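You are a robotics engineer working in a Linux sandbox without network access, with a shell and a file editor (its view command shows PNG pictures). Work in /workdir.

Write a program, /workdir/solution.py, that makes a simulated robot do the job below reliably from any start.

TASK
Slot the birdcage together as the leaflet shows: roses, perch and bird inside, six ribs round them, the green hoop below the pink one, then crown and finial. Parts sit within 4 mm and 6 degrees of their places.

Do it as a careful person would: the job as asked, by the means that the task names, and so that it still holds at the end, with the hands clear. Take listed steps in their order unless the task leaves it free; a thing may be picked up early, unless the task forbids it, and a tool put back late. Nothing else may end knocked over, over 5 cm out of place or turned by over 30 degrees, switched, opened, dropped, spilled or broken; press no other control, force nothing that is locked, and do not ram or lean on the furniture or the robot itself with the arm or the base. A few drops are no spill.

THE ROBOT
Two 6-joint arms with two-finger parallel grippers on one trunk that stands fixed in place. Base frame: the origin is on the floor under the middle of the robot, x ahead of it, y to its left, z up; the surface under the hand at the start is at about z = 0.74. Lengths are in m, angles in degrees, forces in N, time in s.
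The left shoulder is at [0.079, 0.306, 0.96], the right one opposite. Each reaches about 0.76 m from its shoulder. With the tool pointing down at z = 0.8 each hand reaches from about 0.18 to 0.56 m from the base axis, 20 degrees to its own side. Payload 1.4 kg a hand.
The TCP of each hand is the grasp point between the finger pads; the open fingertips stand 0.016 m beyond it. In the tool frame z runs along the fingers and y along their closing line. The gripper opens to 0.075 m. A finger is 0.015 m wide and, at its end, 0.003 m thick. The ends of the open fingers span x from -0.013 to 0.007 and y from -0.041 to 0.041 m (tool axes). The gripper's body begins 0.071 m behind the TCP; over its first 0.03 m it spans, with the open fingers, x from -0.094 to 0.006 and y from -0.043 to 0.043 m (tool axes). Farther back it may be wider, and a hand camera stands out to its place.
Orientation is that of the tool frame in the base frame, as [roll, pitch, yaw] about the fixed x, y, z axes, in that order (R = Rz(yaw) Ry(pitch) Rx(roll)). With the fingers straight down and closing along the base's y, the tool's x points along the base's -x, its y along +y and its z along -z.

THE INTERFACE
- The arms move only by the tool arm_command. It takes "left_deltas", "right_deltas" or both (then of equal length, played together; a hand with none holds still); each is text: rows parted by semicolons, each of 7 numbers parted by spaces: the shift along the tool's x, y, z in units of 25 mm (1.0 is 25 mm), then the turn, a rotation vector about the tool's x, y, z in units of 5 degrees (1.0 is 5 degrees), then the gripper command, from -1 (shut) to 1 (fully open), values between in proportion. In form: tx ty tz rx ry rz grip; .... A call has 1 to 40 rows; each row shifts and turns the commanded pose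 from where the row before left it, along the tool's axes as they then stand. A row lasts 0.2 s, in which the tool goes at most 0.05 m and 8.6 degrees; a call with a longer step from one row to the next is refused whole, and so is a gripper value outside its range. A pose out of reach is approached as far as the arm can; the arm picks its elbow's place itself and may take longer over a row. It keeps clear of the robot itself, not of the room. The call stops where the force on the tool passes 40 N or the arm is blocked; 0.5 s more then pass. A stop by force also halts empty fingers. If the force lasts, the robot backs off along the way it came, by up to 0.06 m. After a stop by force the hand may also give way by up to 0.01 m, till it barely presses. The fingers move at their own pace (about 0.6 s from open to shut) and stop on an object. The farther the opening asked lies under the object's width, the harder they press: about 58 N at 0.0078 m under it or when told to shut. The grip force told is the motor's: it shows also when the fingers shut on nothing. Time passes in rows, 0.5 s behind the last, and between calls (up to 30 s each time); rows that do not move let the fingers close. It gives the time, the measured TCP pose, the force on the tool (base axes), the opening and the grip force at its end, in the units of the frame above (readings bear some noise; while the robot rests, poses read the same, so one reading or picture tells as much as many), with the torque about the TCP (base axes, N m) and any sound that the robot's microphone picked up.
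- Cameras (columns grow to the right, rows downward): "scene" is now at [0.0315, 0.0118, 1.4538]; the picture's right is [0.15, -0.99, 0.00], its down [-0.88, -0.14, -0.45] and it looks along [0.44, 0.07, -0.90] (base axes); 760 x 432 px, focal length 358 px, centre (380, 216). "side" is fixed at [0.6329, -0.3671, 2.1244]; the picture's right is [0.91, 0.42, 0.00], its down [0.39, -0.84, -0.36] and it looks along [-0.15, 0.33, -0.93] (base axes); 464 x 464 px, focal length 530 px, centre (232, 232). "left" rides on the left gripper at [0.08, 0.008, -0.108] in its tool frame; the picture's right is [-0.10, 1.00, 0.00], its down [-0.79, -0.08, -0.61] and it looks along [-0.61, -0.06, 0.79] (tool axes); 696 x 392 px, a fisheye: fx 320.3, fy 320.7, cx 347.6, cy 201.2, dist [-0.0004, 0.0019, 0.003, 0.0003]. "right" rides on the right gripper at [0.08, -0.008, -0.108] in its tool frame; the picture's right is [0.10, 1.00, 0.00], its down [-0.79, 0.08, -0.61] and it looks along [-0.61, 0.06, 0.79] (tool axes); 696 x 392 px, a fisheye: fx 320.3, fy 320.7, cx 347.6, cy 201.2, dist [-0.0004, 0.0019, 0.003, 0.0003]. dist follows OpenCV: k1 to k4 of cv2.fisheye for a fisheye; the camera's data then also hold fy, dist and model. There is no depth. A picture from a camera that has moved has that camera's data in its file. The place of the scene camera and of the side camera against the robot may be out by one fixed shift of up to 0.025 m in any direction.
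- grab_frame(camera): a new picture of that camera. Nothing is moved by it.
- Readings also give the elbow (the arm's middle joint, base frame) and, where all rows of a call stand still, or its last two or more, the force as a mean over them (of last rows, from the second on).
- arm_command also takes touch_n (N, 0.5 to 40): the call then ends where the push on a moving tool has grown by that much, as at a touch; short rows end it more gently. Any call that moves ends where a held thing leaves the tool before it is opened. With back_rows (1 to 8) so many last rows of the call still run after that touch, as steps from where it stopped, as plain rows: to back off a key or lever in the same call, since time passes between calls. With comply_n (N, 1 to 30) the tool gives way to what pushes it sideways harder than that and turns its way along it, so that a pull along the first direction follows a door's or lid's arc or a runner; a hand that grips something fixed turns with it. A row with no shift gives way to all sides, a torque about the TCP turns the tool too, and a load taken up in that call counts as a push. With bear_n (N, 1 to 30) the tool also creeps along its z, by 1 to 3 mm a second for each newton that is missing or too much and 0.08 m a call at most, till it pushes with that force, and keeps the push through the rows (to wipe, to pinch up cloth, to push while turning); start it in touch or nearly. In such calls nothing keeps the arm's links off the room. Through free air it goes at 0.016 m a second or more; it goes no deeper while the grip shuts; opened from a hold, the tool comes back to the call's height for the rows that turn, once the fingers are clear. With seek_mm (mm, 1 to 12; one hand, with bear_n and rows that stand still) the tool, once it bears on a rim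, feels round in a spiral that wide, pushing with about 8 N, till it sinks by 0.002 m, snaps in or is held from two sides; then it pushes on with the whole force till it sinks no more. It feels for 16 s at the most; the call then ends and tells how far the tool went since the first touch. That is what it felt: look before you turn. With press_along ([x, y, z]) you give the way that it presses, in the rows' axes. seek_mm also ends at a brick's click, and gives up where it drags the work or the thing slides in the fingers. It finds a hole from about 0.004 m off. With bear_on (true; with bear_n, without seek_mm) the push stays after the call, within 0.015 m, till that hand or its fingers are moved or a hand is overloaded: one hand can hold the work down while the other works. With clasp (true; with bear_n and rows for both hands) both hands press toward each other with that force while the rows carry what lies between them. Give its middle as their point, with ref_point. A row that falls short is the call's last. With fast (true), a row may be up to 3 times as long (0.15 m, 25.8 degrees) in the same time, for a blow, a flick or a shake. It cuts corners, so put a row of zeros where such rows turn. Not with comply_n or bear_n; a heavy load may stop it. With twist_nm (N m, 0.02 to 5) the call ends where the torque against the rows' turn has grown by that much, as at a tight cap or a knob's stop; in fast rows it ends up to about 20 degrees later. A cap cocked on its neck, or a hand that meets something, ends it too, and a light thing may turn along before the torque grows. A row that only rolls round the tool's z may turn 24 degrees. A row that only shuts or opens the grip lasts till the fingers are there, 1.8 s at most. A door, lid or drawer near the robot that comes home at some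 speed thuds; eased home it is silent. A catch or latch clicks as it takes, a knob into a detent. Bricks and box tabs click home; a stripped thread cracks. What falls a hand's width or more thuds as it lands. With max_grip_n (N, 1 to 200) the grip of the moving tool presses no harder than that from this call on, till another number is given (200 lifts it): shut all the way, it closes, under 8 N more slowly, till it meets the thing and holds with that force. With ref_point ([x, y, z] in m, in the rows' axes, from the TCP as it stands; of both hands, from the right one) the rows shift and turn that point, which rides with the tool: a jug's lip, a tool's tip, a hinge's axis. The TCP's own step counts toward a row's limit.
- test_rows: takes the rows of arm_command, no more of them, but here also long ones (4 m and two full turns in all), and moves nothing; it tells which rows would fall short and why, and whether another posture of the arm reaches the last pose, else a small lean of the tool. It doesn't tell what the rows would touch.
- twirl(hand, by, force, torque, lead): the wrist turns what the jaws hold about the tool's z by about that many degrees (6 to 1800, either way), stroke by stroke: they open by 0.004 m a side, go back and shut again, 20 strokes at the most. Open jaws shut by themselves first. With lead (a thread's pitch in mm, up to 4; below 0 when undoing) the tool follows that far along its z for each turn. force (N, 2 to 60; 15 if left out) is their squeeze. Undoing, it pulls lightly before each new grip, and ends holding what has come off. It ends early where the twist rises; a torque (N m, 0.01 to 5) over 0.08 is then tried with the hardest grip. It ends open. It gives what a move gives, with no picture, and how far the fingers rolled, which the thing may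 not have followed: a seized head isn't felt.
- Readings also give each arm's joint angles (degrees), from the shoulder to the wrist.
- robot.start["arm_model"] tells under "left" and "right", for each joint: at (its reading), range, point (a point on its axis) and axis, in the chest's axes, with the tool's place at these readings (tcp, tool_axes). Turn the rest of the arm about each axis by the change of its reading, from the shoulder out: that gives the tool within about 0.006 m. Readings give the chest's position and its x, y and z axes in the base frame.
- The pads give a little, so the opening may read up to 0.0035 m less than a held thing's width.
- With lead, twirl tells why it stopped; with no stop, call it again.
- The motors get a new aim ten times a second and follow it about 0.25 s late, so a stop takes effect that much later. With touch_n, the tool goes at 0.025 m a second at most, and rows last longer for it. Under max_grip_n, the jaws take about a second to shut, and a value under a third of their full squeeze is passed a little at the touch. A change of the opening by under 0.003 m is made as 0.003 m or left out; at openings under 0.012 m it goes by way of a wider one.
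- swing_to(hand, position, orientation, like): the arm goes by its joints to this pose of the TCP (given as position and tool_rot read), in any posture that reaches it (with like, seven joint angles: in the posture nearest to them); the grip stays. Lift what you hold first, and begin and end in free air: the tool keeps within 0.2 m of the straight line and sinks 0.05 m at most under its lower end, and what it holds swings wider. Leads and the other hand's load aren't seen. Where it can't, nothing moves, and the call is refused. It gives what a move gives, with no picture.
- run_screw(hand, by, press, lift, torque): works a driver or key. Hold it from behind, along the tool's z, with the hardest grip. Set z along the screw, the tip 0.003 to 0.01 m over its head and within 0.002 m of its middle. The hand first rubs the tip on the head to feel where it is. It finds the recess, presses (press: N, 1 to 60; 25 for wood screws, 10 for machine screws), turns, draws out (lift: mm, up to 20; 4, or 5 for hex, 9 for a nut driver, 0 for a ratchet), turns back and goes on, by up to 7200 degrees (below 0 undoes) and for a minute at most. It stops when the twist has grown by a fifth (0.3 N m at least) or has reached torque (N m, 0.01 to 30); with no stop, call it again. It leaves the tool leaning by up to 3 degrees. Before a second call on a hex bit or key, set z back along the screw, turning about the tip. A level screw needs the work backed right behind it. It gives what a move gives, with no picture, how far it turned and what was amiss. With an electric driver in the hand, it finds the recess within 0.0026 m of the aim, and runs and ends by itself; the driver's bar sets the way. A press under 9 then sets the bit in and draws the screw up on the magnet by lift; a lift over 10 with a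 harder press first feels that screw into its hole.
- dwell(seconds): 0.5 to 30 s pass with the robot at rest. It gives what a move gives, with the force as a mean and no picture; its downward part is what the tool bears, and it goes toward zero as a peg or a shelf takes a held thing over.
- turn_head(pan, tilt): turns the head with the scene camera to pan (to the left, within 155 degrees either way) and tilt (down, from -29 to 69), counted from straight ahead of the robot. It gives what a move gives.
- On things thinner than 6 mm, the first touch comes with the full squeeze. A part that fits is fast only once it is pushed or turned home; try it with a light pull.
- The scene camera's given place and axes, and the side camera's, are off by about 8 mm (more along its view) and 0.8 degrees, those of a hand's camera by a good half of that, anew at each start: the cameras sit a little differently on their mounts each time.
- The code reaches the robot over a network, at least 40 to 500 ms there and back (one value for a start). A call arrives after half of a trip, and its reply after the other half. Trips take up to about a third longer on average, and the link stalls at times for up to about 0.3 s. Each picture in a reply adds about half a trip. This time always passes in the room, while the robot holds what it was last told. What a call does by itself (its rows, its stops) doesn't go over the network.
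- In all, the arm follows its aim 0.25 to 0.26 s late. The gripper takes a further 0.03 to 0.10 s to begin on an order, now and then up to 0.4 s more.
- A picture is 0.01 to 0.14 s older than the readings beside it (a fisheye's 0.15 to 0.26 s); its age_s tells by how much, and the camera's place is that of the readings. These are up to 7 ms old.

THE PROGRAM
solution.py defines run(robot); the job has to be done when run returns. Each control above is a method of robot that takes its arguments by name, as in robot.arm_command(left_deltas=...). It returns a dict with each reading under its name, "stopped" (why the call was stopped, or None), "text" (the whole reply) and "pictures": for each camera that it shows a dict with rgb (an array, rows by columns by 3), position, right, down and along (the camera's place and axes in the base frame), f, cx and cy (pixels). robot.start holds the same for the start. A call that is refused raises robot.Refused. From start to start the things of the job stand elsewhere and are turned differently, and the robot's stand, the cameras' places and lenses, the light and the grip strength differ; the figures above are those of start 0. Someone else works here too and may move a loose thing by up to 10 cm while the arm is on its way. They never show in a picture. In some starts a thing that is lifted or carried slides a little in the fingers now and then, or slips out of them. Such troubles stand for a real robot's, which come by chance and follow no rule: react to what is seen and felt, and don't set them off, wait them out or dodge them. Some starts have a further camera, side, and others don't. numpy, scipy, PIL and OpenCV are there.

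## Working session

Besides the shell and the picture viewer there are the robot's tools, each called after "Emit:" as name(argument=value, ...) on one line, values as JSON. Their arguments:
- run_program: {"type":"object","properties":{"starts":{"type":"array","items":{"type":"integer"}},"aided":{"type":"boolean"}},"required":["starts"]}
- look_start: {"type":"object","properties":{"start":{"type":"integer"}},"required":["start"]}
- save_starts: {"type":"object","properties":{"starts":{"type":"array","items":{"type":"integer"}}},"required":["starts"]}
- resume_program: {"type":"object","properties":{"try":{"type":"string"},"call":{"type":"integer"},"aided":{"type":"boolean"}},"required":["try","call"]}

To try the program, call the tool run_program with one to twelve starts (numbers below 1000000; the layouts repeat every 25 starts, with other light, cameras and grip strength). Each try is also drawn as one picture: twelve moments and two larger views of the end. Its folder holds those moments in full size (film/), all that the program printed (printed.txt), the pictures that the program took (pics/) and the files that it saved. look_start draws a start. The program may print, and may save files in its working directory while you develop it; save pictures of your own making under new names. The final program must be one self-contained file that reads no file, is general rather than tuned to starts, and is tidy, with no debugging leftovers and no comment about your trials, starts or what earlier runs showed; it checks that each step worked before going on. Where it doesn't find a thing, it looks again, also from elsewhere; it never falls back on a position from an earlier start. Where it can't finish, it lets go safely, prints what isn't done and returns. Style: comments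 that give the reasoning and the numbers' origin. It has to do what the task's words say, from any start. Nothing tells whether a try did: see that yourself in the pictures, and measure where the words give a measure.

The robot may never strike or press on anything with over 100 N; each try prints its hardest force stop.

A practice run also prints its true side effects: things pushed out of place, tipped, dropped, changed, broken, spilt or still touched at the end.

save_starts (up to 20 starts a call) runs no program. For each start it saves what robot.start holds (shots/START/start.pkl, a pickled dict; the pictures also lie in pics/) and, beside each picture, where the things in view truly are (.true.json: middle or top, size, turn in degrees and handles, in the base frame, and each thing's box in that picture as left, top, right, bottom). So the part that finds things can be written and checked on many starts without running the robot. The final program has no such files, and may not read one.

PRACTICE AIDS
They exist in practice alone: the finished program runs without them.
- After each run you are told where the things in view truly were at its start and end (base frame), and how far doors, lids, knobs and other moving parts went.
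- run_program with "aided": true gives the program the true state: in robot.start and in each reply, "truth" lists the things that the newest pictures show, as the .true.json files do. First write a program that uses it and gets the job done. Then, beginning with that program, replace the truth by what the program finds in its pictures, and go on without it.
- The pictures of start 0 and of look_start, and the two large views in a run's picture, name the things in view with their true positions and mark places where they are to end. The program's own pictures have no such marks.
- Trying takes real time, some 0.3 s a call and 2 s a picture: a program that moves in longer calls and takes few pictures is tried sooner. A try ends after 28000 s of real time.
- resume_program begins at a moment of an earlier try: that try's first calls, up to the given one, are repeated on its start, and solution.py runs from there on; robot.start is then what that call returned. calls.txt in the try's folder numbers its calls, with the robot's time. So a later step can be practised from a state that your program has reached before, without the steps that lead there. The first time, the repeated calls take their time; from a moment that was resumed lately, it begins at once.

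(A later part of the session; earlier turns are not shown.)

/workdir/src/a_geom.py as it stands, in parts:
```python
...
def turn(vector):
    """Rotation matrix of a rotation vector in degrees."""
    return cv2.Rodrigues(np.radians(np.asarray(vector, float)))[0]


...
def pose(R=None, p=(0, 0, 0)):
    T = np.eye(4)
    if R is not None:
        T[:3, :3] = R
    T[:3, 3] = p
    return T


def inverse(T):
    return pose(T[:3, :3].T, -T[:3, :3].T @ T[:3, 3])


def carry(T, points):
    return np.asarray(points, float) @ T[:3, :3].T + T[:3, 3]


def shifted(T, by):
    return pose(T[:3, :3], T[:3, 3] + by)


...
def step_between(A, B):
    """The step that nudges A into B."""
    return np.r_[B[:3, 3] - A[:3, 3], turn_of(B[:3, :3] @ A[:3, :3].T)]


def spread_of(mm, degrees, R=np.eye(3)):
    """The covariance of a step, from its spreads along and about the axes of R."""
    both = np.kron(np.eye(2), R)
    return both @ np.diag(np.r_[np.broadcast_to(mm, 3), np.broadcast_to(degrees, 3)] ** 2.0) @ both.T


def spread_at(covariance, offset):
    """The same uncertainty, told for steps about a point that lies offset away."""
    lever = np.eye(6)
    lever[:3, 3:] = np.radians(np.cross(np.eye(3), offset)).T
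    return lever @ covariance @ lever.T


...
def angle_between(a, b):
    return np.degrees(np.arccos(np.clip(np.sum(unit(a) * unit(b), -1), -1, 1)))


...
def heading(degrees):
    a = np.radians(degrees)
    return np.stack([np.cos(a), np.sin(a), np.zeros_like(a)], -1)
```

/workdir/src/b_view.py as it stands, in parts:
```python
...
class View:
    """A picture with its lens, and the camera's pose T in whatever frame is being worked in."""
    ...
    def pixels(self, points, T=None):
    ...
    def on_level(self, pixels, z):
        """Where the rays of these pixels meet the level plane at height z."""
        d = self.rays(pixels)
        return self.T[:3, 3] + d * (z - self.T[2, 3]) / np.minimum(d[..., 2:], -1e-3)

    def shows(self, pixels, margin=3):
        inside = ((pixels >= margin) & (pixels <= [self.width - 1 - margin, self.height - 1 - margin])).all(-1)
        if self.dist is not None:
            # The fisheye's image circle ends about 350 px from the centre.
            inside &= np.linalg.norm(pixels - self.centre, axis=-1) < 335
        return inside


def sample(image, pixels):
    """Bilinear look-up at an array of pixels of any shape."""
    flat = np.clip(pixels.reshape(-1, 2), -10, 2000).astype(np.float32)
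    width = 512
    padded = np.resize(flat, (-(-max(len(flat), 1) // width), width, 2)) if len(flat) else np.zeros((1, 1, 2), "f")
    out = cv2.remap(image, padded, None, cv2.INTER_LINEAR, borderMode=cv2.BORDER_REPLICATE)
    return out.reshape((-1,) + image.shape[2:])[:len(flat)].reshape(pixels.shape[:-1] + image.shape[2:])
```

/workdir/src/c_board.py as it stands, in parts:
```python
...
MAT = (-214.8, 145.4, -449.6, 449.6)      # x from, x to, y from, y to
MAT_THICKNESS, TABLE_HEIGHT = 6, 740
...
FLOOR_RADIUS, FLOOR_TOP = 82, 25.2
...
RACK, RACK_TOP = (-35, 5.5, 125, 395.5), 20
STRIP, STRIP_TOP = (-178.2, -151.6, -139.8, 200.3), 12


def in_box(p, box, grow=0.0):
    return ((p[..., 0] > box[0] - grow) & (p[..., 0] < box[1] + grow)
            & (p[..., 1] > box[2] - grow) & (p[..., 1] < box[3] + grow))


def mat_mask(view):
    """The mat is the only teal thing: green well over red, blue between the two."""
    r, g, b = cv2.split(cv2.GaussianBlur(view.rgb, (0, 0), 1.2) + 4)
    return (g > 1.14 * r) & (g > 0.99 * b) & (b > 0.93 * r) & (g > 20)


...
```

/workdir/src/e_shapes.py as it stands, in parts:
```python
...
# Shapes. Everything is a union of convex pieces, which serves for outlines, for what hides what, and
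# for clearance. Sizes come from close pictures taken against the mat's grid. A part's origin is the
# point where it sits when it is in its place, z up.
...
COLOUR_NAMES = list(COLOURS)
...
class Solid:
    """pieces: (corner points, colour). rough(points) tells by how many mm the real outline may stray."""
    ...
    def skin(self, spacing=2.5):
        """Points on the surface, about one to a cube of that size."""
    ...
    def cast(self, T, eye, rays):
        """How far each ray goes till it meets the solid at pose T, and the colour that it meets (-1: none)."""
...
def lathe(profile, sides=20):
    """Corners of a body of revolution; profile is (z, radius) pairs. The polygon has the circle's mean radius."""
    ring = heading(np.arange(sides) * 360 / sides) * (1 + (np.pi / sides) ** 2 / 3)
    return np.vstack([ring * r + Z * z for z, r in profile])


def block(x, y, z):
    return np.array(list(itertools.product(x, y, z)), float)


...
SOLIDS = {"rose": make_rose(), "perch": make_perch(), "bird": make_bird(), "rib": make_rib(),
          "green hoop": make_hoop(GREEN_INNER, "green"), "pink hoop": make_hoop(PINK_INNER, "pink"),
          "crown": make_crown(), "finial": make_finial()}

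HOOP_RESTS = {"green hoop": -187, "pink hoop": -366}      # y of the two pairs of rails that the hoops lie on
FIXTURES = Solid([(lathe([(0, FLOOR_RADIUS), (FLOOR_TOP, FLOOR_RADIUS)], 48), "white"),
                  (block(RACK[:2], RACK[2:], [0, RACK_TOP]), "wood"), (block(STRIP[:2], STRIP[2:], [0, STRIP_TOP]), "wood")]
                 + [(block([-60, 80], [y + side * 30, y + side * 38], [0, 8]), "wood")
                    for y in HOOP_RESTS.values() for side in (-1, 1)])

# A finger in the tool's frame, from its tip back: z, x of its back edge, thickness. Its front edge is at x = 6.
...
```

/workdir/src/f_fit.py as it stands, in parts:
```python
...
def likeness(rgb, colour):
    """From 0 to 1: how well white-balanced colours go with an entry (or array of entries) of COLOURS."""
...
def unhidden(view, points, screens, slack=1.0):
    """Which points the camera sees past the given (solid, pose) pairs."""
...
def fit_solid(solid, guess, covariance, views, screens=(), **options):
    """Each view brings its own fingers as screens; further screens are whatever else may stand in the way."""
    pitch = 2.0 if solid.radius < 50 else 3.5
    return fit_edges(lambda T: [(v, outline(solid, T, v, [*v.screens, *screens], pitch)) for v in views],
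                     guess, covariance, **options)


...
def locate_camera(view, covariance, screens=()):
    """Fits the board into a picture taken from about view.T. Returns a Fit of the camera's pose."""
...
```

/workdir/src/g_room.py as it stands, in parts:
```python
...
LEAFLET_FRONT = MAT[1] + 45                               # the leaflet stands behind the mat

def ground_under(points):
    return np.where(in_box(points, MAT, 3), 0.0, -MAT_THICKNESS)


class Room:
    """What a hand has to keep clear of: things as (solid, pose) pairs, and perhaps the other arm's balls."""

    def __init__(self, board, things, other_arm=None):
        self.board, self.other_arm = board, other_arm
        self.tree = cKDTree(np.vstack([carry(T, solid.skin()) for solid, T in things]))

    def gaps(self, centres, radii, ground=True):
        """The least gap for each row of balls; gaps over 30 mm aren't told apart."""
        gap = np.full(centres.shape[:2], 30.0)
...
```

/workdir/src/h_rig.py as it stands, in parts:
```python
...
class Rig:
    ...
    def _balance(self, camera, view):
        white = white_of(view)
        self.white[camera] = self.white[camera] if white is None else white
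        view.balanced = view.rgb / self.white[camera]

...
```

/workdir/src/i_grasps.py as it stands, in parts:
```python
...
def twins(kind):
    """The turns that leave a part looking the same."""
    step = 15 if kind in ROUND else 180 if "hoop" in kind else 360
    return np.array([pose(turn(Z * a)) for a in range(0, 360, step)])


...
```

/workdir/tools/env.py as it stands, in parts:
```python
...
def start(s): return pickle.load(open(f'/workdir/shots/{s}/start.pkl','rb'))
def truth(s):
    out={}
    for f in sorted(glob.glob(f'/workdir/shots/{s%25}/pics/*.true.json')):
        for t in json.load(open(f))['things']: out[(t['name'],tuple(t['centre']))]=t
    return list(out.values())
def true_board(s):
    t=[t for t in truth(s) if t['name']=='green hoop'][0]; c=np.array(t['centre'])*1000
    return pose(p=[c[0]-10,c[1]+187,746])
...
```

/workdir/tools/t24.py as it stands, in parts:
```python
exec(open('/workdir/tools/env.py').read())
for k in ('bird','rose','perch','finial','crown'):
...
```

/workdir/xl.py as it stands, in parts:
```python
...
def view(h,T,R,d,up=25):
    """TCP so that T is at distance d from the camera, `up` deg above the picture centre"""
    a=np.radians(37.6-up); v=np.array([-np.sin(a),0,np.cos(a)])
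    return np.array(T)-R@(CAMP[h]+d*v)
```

```bash
cd /workdir && python - <<'EOF'
s=open('src/e_shapes.py').read()
s=s.replace('''HOOP_RESTS = {"green hoop": -187, "pink hoop": -366}      # y of the two pairs of rails that the hoops lie on
FIXTURES = Solid([(lathe([(0, FLOOR_RADIUS), (FLOOR_TOP, FLOOR_RADIUS)], 48), "white"),
                  (block(RACK[:2], RACK[2:], [0, RACK_TOP]), "wood"), (block(STRIP[:2], STRIP[2:], [0, STRIP_TOP]), "wood")]
                 + [(block([-60, 80], [y + side * 30, y + side * 38], [0, 8]), "wood")
                    for y in HOOP_RESTS.values() for side in (-1, 1)])
''','''FIXTURES = Solid([(lathe([(0, FLOOR_RADIUS), (FLOOR_TOP, FLOOR_RADIUS)], 48), "white")]
                 + [(block(box[:2], box[2:], [0, top]), "wood") for box, top in BATTENS])
''')
open('src/e_shapes.py','w').write(s)
s=open('src/c_board.py').read()
s=s.replace('''STRIP, STRIP_TOP = (-178.2, -151.6, -139.8, 200.3), 12
''','''STRIP, STRIP_TOP = (-178.2, -151.6, -139.8, 200.3), 12
STRIP_HOLES = [(-165, y, STRIP_TOP) for y in range(-120, 181, 60)]
RAILS = [((-60, 80, y + side - 4, y + side + 4), 8) for y in (-187, -366) for side in (-34, 34)]   # under the hoops
BATTENS = [(RACK, RACK_TOP), (STRIP, STRIP_TOP), *RAILS]
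''')
s=s.replace('''def mat_mask(view):''','''def ground_under(points):
    return np.where(in_box(points, MAT, 3), 0.0, -MAT_THICKNESS)


def support_under(points):
    """The height of what a thing would come to lie on: table, mat, a batten or the cage's floor."""
    z = np.where(np.hypot(points[..., 0], points[..., 1]) < FLOOR_RADIUS, FLOOR_TOP, ground_under(points))
    for box, top in BATTENS:
        z = np.where(in_box(points, box), top, z)
    return z


def mat_mask(view):''')
open('src/c_board.py','w').write(s)
s=open('src/g_room.py').read()
s=s.replace('''def ground_under(points):
    return np.where(in_box(points, MAT, 3), 0.0, -MAT_THICKNESS)


''','')
open('src/g_room.py','w').write(s)
EOF
cat > src/j_find.py <<'EOF'
# ----------------------------------------------------------------------------------------------
# Finding loose parts: patches of a part's colour, then every way that it can lie, then its outline
# ----------------------------------------------------------------------------------------------

MAIN_COLOUR = {"rose": "rose", "perch": "gold", "bird": "blue", "rib": "white", "green hoop": "green",
               "pink hoop": "pink", "crown": "gold", "finial": "white"}

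# The turns in which each shape comes to rest on a level top. The bird's round body lets it roll a long way over.
RESTS = {"rose": [Y * 0, Y * 61, Y * 145], "perch": [Y * 91, Y * 180], "finial": [Y * 0, Y * 90], "crown": [Y * 0, Y * 180],
         "bird": [X * side * roll for side in (-1, 1) for roll in (76, 90, 105, 120, 135)] + [Y * -46, Y * -160],
         "rib": [X * -90, X * 90], "green hoop": [Y * 0], "pink hoop": [Y * 0]}
PEG_DEPTH = {"rose": 8, "perch": 10, "bird": 8, "finial": 8}

Sighting = collections.namedtuple("Sighting", "score T covariance")


def evidence(view, pixels, colours, known, depth=0.0):
    """For each colour, from 0 to 1: how far these pixels show it rather than what is known to be there.

    Where something known stands nearer than depth, or an arm is in the way, nothing can be told: 0.4."""
    eye, rays, rgb = view.T[:3, 3], view.rays(pixels), sample(view.balanced, pixels)
    ground = view.on_level(pixels, 0)
    expected = np.where(in_box(ground, MAT), COLOUR_NAMES.index("mat"), COLOUR_NAMES.index("wood"))
    nearest = np.full(len(rays), np.inf)
    for solid, T in [*known, *view.screens]:
        distance, colour = solid.cast(T, eye, rays)
        expected, nearest = np.where(distance < nearest, colour, expected), np.minimum(distance, nearest)
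    blind = (nearest < depth) | ~view.shows(pixels)
    for centre, radius in zip(*view.arms):
        along = rays @ (centre - eye)
        blind |= (np.sum((centre - eye) ** 2) - along ** 2 < radius ** 2) & (along > radius)
    usual = likeness(rgb, expected)
    return [np.where(blind, 0.4, (likeness(rgb, c) + 0.04) / (likeness(rgb, c) + usual + 0.16)) for c in colours]


def patches(view, kind, known):
    """The middles of the patches on the table that have a part's colour and about its size, largest first."""
    solid, colour = SOLIDS[kind], COLOUR_NAMES.index(MAIN_COLOUR[kind])
    v, u = np.nonzero(likeness(cv2.GaussianBlur(view.balanced, (0, 0), 0.8), colour) > 0.4)
    ground = view.on_level(np.c_[u, v], 10)
    keep = in_box(ground, (-400, LEAFLET_FRONT, -650, 650))
    keep[keep] = evidence(view, np.c_[u, v][keep], [colour], known)[0] > 0.6
    mask = np.zeros((view.height, view.width), np.uint8)
    mask[v[keep], u[keep]] = 1
    mask = cv2.morphologyEx(cv2.morphologyEx(mask, cv2.MORPH_OPEN, np.ones((2, 2))), cv2.MORPH_CLOSE, np.ones((5, 5)))
    _, _, stats, middles = cv2.connectedComponentsWithStats(mask)
    mm = np.linalg.norm(view.on_level(middles[1:], 10) - view.T[:3, 3], axis=1) / view.f[0]
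    share = stats[1:, 4] * mm ** 2 / (len(solid.skin()) * 2.5 ** 2 / 5)       # a shape shows about a fifth of its skin
    fits = (share > 0.15) & (share < 6) & (mm < 2.6) & (stats[1:, 4] > 12)
    return middles[1:][fits][np.argsort(-share[fits])]


def rest_poses(kind, view, pixel):
    """Every way in which a part can lie with its middle seen at this pixel, and whether the ground there is level."""
    solid, eye, ray = SOLIDS[kind], view.T[:3, 3], view.rays(pixel)
    large, level = solid.radius > 50, 0.0
    for _ in range(2):
        spot = view.on_level(pixel, level + (3 if large else 12))
        around = support_under(spot + solid.radius * np.outer([0.3, 0.6, 0.9], heading(np.arange(0, 360, 10))).reshape(-1, 3))
        level = np.percentile(around, 90 if large else 50)
    poses = []
    for rest in RESTS[kind]:
        standing = kind in ROUND and rest[1] % 180 == 0
        height = -((solid.all_corners - solid.middle) @ turn(rest)[2]).min()
        middle = eye + ray * (level + height - eye[2]) / ray[2]
        for yaw in range(0, 1 if standing else 180 if "hoop" in kind else 360, 6 if large else 15):
            R = turn(Z * yaw) @ turn(rest)
            poses.append(pose(R, middle - R @ solid.middle))
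    return np.array(poses), np.ptp(around) == 0


def in_holes(kind, view, pixel):
    """The poses of a part that stands with its peg in one of the strip's holes and is seen at this pixel."""
    holes = [hole for hole in STRIP_HOLES if kind in PEG_DEPTH
             and np.linalg.norm(view.on_level(pixel, STRIP_TOP + SOLIDS[kind].middle[2]) - hole - SOLIDS[kind].middle) < 14]
    return [pose(turn(Z * yaw), hole) for hole in holes for yaw in range(0, 1 if kind in ROUND else 360, 15)]


class Cutout:
    """The evidence round one pixel on a coarse raster, against which a part's filled outline is scored."""

    def __init__(self, view, kind, pixel, known):
        self.view, self.solid, self.pixel = view, SOLIDS[kind], pixel
        distance = np.linalg.norm(view.on_level(pixel, 10) - view.T[:3, 3])
        cell = 2.0 if self.solid.radius > 50 else 1.2                          # mm
        self.step, self.half = cell * view.f[0] / distance, int(1.3 * self.solid.radius / cell) + 5
        self.slack = int(0.6 * self.solid.radius / cell)
        grid = np.mgrid[-self.half - self.slack:self.half + self.slack + 1, -self.half - self.slack:self.half + self.slack + 1]
        self.main = COLOUR_NAMES.index(MAIN_COLOUR[kind])
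        self.colours = sorted(set(self.solid.colours))
        maps = evidence(view, pixel + self.step * grid[::-1].reshape(2, -1).T, self.colours, known, distance - 25)
        self.maps = {c: m.reshape(grid[0].shape).astype(np.float32) for c, m in zip(self.colours, maps)}

    def score(self, T, slide=True):
        """How well the part at T covers the evidence, 0 to 1, and T slid along the ground to where it does so best."""
        solid, size = self.solid, 2 * self.half + 1
        spots = (self.view.pixels(carry(T, solid.all_corners)) - self.pixel) / self.step + self.half
        pieces = np.split(np.int32(spots * 8), np.cumsum([len(c) for c in solid.corners])[:-1])
        label = np.zeros((size, size), np.uint8)
        for k in np.argsort(-np.linalg.norm(carry(T, solid.middles) - self.view.T[:3, 3], axis=1)):
            cv2.fillConvexPoly(label, cv2.convexHull(pieces[k]), int(solid.colours[k]) + 1, shift=3)
        rim = (cv2.dilate(label, np.ones((7, 7), np.uint8)) > 0) & (label == 0)
        i = j = self.slack
        if slide:
            stencil = np.float32(label == self.main + 1) - 0.5 * np.float32(rim)
            j, i = cv2.minMaxLoc(cv2.matchTemplate(self.maps[self.main], stencil, cv2.TM_CCORR))[3]
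        maps = {c: m[i:i + size, j:j + size] for c, m in self.maps.items()}
        # The small pieces of another colour tell which way a part points, so they count double.
        weights = {c: (label == c + 1) * (1 if c == self.main else 2) for c in self.colours}
        score = (sum(np.sum(weights[c] * maps[c]) for c in self.colours)
                 / (sum(map(np.sum, weights.values())) + np.sum(np.maximum(maps[self.main][rim] - 0.3, 0)) + 1))
        height = carry(T, solid.middle)[2]
        there = self.view.on_level(self.pixel + self.step * np.array([[j - self.slack, i - self.slack], [0, 0]]), height)
        return score, shifted(T, there[0] - there[1])


def about_middle(solid, T, mm, degrees):
    """A covariance given about a part's middle, told about its origin."""
    return spread_at(spread_of(mm, degrees), -T[:3, :3] @ solid.middle)


def sight_at(view, kind, pixel, known, hunches=()):
    """The likeliest pose of a part seen at a pixel. hunches are poses that it is thought to have."""
    solid, cutout = SOLIDS[kind], Cutout(view, kind, pixel, known)
    poses, level = rest_poses(kind, view, pixel)
    trials = [(*cutout.score(T), 0.5 if level else 3.0) for T in poses]
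    trials += [(*cutout.score(T, False), 0.3) for T in in_holes(kind, view, pixel)]
    chosen = []
    for score, T, give in sorted(trials, key=lambda t: -t[0]):
        if score > 0.3 and len(chosen) < 4 and all(difference(kind, T, U)[1] > 25 or g != give for U, g in chosen):
            chosen.append((T, give))
    best = Sighting(0.0, None, None)
    for T, give in [*chosen, *((T, 1.0) for T in hunches)]:
        tip = 8 if kind == "bird" or give > 1 else 2.5
        fit = fit_solid(solid, T, about_middle(solid, T, [3, 3, give], [tip, tip, 8]), [view], known, tries=500)
        score = (fit.support + cutout.score(fit.T, False)[0]) / 2
        if score > best.score:
            best = Sighting(score, fit.T, fit.covariance)
    return best


def difference(kind, A, B):
    """How many mm and degrees lie between two poses of a part, not counting turns that leave it the same."""
    middle = SOLIDS[kind].middle
    apart = np.linalg.norm(carry(A, middle) - carry(B, middle))
    if kind in ROUND:
        return apart, angle_between(A[:3, 2], B[:3, 2])
    return apart, min(np.linalg.norm(step_between(A, B @ twin)[3:]) for twin in twins(kind))
EOF
cat > tools/t25.py <<'EOF'
exec(open('/workdir/tools/env.py').read())
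class R:
    def __init__(s,st): s.start=st
def in_rack(k): return pose(turn(Z*180),[-14.3,145+46*k,20])
known=[(FIXTURES,np.eye(4))]+[(SOLIDS['rib'],in_rack(k)) for k in range(6)]
for s in map(int,sys.argv[1:]):
    rig=Rig(R(start(s))); B=true_board(s); V=list(rig.first_views)
    v=View(rig.robot.start['pictures']['scene']); rig._balance('scene',v); v.T=inverse(rig.board)@v.told; f=locate_camera(v,spread_of(20,2.5)); v.T=f.T; v.located=f.support>.58; V.append(v)
    balls=[rig.balls(h) for h in HANDS]
    for v,nm in zip(V,('left','right','scene')):
        use=[b for b,h in zip(balls,HANDS) if h!=nm]; v.arms=(np.vstack([b[0] for b in use]),np.concatenate([b[1] for b in use]))
        if not v.located: continue
        for kind in ('rose','perch','bird','crown','finial','green hoop','pink hoop'):
            t0=time.time(); tr=[(carry(inverse(B),np.array(t['centre'])*1000),t) for t in truth(s) if kind in t['name']]
            vis=[p for p,t in tr if v.shows(v.pixels(p),10) and unhidden(v,p[None],v.screens)[0]]; out=[]
            for px in patches(v,kind,known)[:6]:
                g=sight_at(v,kind,px,known)
                if g.T is None: continue
                c=carry(g.T,SOLIDS[kind].middle); p,t=min(tr,key=lambda x:np.linalg.norm(x[0]-c)); d=np.linalg.norm(p-c)
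                out.append('%.2f'%g.score+(' [d%.1f t%d/%d r%d]'%(d,angle_between(g.T[:3,2],Z),t['tilt'],np.linalg.norm(c-v.T[:3,3])) if d<25 else ' F'))
            if vis or out: print(s,nm,kind,len(vis),' | '.join(out),'%.1fs'%(time.time()-t0))
EOF
python tools/t25.py 0 1 7
```

```text
0 left rose 3 0.56 F | 0.84 [d0.1 t0/0 r324] | 0.86 [d0.5 t0/0 r334] | 0.36 F | 0.76 [d9.8 t2/0 r500] 1.6s
0 left perch 1 0.79 [d0.8 t92/91 r371] 0.6s
0 left bird 1 0.63 [d3.1 t97/105 r605] 1.2s
0 left crown 0 0.25 F 0.3s
0 left finial 0 0.51 F | 0.47 F | 0.71 F | 0.57 F | 0.38 F | 0.49 F 1.6s
0 left green hoop 1 0.69 [d16.8 t2/0 r669] 1.2s
0 left pink hoop 1 0.62 [d19.2 t0/0 r821] 1.0s
0 right rose 3 0.84 [d5.9 t1/0 r320] | 0.84 [d23.3 t60/0 r545] | 0.82 [d0.9 t0/0 r571] 0.9s
0 right perch 1 0.51 F | 0.90 [d1.2 t92/91 r451] 0.9s
0 right bird 1 0.78 [d0.9 t104/105 r351] 1.3s
0 right crown 1 0.88 [d0.7 t2/0 r370] | 0.23 F 0.4s
0 right finial 0 0.49 F | 0.45 F | 0.38 F | 0.39 F | 0.44 F | 0.30 F 2.2s
0 right green hoop 1 0.74 [d4.1 t3/0 r428] 1.2s
0 right pink hoop 1 0.73 [d8.5 t2/0 r506] 1.2s
0 scene rose 3 0.44 F | 0.89 [d16.3 t61/0 r826] | 0.88 [d17.9 t61/0 r864] | 0.87 [d5.8 t0/0 r700] 1.1s
0 scene perch 1 0.55 F | 0.86 [d1.2 t91/91 r786] 0.8s
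0 scene bird 1 0.78 [d1.3 t105/105 r740] 1.1s
0 scene crown 1 0.93 [d0.3 t1/0 r739] 0.3s
0 scene finial 1 0.55 F | 0.58 F | 0.48 F | 0.46 F | 0.77 [d1.9 t0/0 r714] | 0.56 F 1.9s
0 scene green hoop 1 0.68 [d10.0 t3/0 r819] 1.0s
0 scene pink hoop 1 0.74 [d11.1 t3/0 r866] 1.2s
1 left rose 3 0.81 [d0.8 t0/0 r477] | 0.69 [d1.6 t0/0 r580] | 0.73 [d1.5 t61/61 r517] 0.9s
1 left perch 1 0.81 [d0.6 t93/91 r615] 0.4s
1 left crown 0 0.34 F 0.2s
1 left finial 1 0.24 F | 0.80 [d1.8 t3/0 r654] | 0.39 F | 0.18 F | 0.18 F | 0.25 F 1.2s
1 left green hoop 1  0.0s
1 left pink hoop 1  0.0s
1 right rose 3 0.86 [d1.3 t0/0 r385] | 0.84 [d0.9 t0/0 r483] | 0.80 [d0.3 t61/61 r430] | 0.44 F | 0.47 F 1.7s
1 right perch 1 0.54 F | 0.89 [d3.4 t93/91 r382] 0.9s
1 right bird 1 0.77 [d1.2 t104/105 r382] 1.2s
1 right crown 1 0.92 [d1.0 t1/0 r399] | 0.35 F 0.4s
1 right finial 1 0.30 F | 0.42 F | 0.58 F | 0.91 [d1.2 t1/0 r354] | 0.43 F | 0.62 F 1.8s
1 right green hoop 0 0.72 [d5.9 t4/0 r469] 1.3s
1 right pink hoop 1 0.79 [d9.7 t1/0 r544] 1.1s
1 scene rose 3 0.83 [d1.3 t0/0 r761] | 0.87 [d1.8 t0/0 r713] | 0.77 [d13.4 t0/61 r717] 0.9s
1 scene perch 1 0.63 F | 0.72 [d1.5 t91/91 r727] 0.7s
1 scene bird 1 0.71 [d3.6 t116/105 r770] 1.0s
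1 scene crown 1 0.91 [d0.3 t1/0 r787] | 0.37 F 0.3s
1 scene finial 1 0.90 [d2.3 t2/0 r717] | 0.58 F | 0.56 F | 0.44 F | 0.47 F | 0.35 F 1.8s
1 scene green hoop 1 0.41 [d5.3 t4/0 r857] 1.1s
1 scene pink hoop 1  0.0s
7 left rose 3 0.88 [d17.0 t61/0 r444] | 0.81 [d23.1 t61/0 r593] | 0.75 [d0.5 t60/61 r632] 1.0s
7 left perch 1 0.84 [d1.7 t87/91 r543] | 0.52 F 0.7s
7 left bird 1  0.0s
7 left crown 0 0.30 F | 0.23 [d15.8 t179/0 r796] 0.3s
7 left finial 1 0.79 [d1.7 t0/0 r683] | 0.41 F | 0.59 F | 0.41 F | 0.30 F 1.5s
7 left green hoop 1  0.1s
7 left pink hoop 1  0.0s
7 right rose 2 0.86 [d1.5 t0/0 r363] | 0.82 [d0.4 t0/0 r469] | 0.46 F 1.1s
7 right perch 1 0.91 [d1.9 t91/91 r371] | 0.50 F 0.8s
7 right bird 1 0.74 [d0.3 t97/105 r421] 1.1s
7 right crown 0 0.43 F | 0.73 [d1.4 t3/0 r351] 0.3s
7 right finial 0 0.36 F | 0.38 F | 0.46 F | 0.46 F | 0.29 F | 0.48 F 1.8s
7 right green hoop 1 0.68 [d7.7 t4/0 r437] 1.2s
7 right pink hoop 1 0.81 [d11.5 t1/0 r544] 1.0s
7 scene rose 3 0.89 [d0.8 t0/0 r755] | 0.85 [d1.4 t0/0 r739] | 0.51 F | 0.78 [d1.8 t61/61 r714] 1.1s
7 scene perch 1 0.64 F | 0.82 [d1.3 t88/91 r716] 0.8s
7 scene bird 1 0.71 [d0.9 t103/105 r830] 1.0s
7 scene crown 1 0.90 [d0.7 t1/0 r755] | 0.31 F 0.3s
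7 scene finial 1 0.62 F | 0.52 F | 0.91 [d1.5 t3/0 r712] | 0.49 F | 0.55 F | 0.53 F 1.8s
7 scene green hoop 1 0.62 [d10.9 t2/0 r866] 1.0s
7 scene pink hoop 1 0.67 [d8.0 t0/0 r942] 0.9s
```

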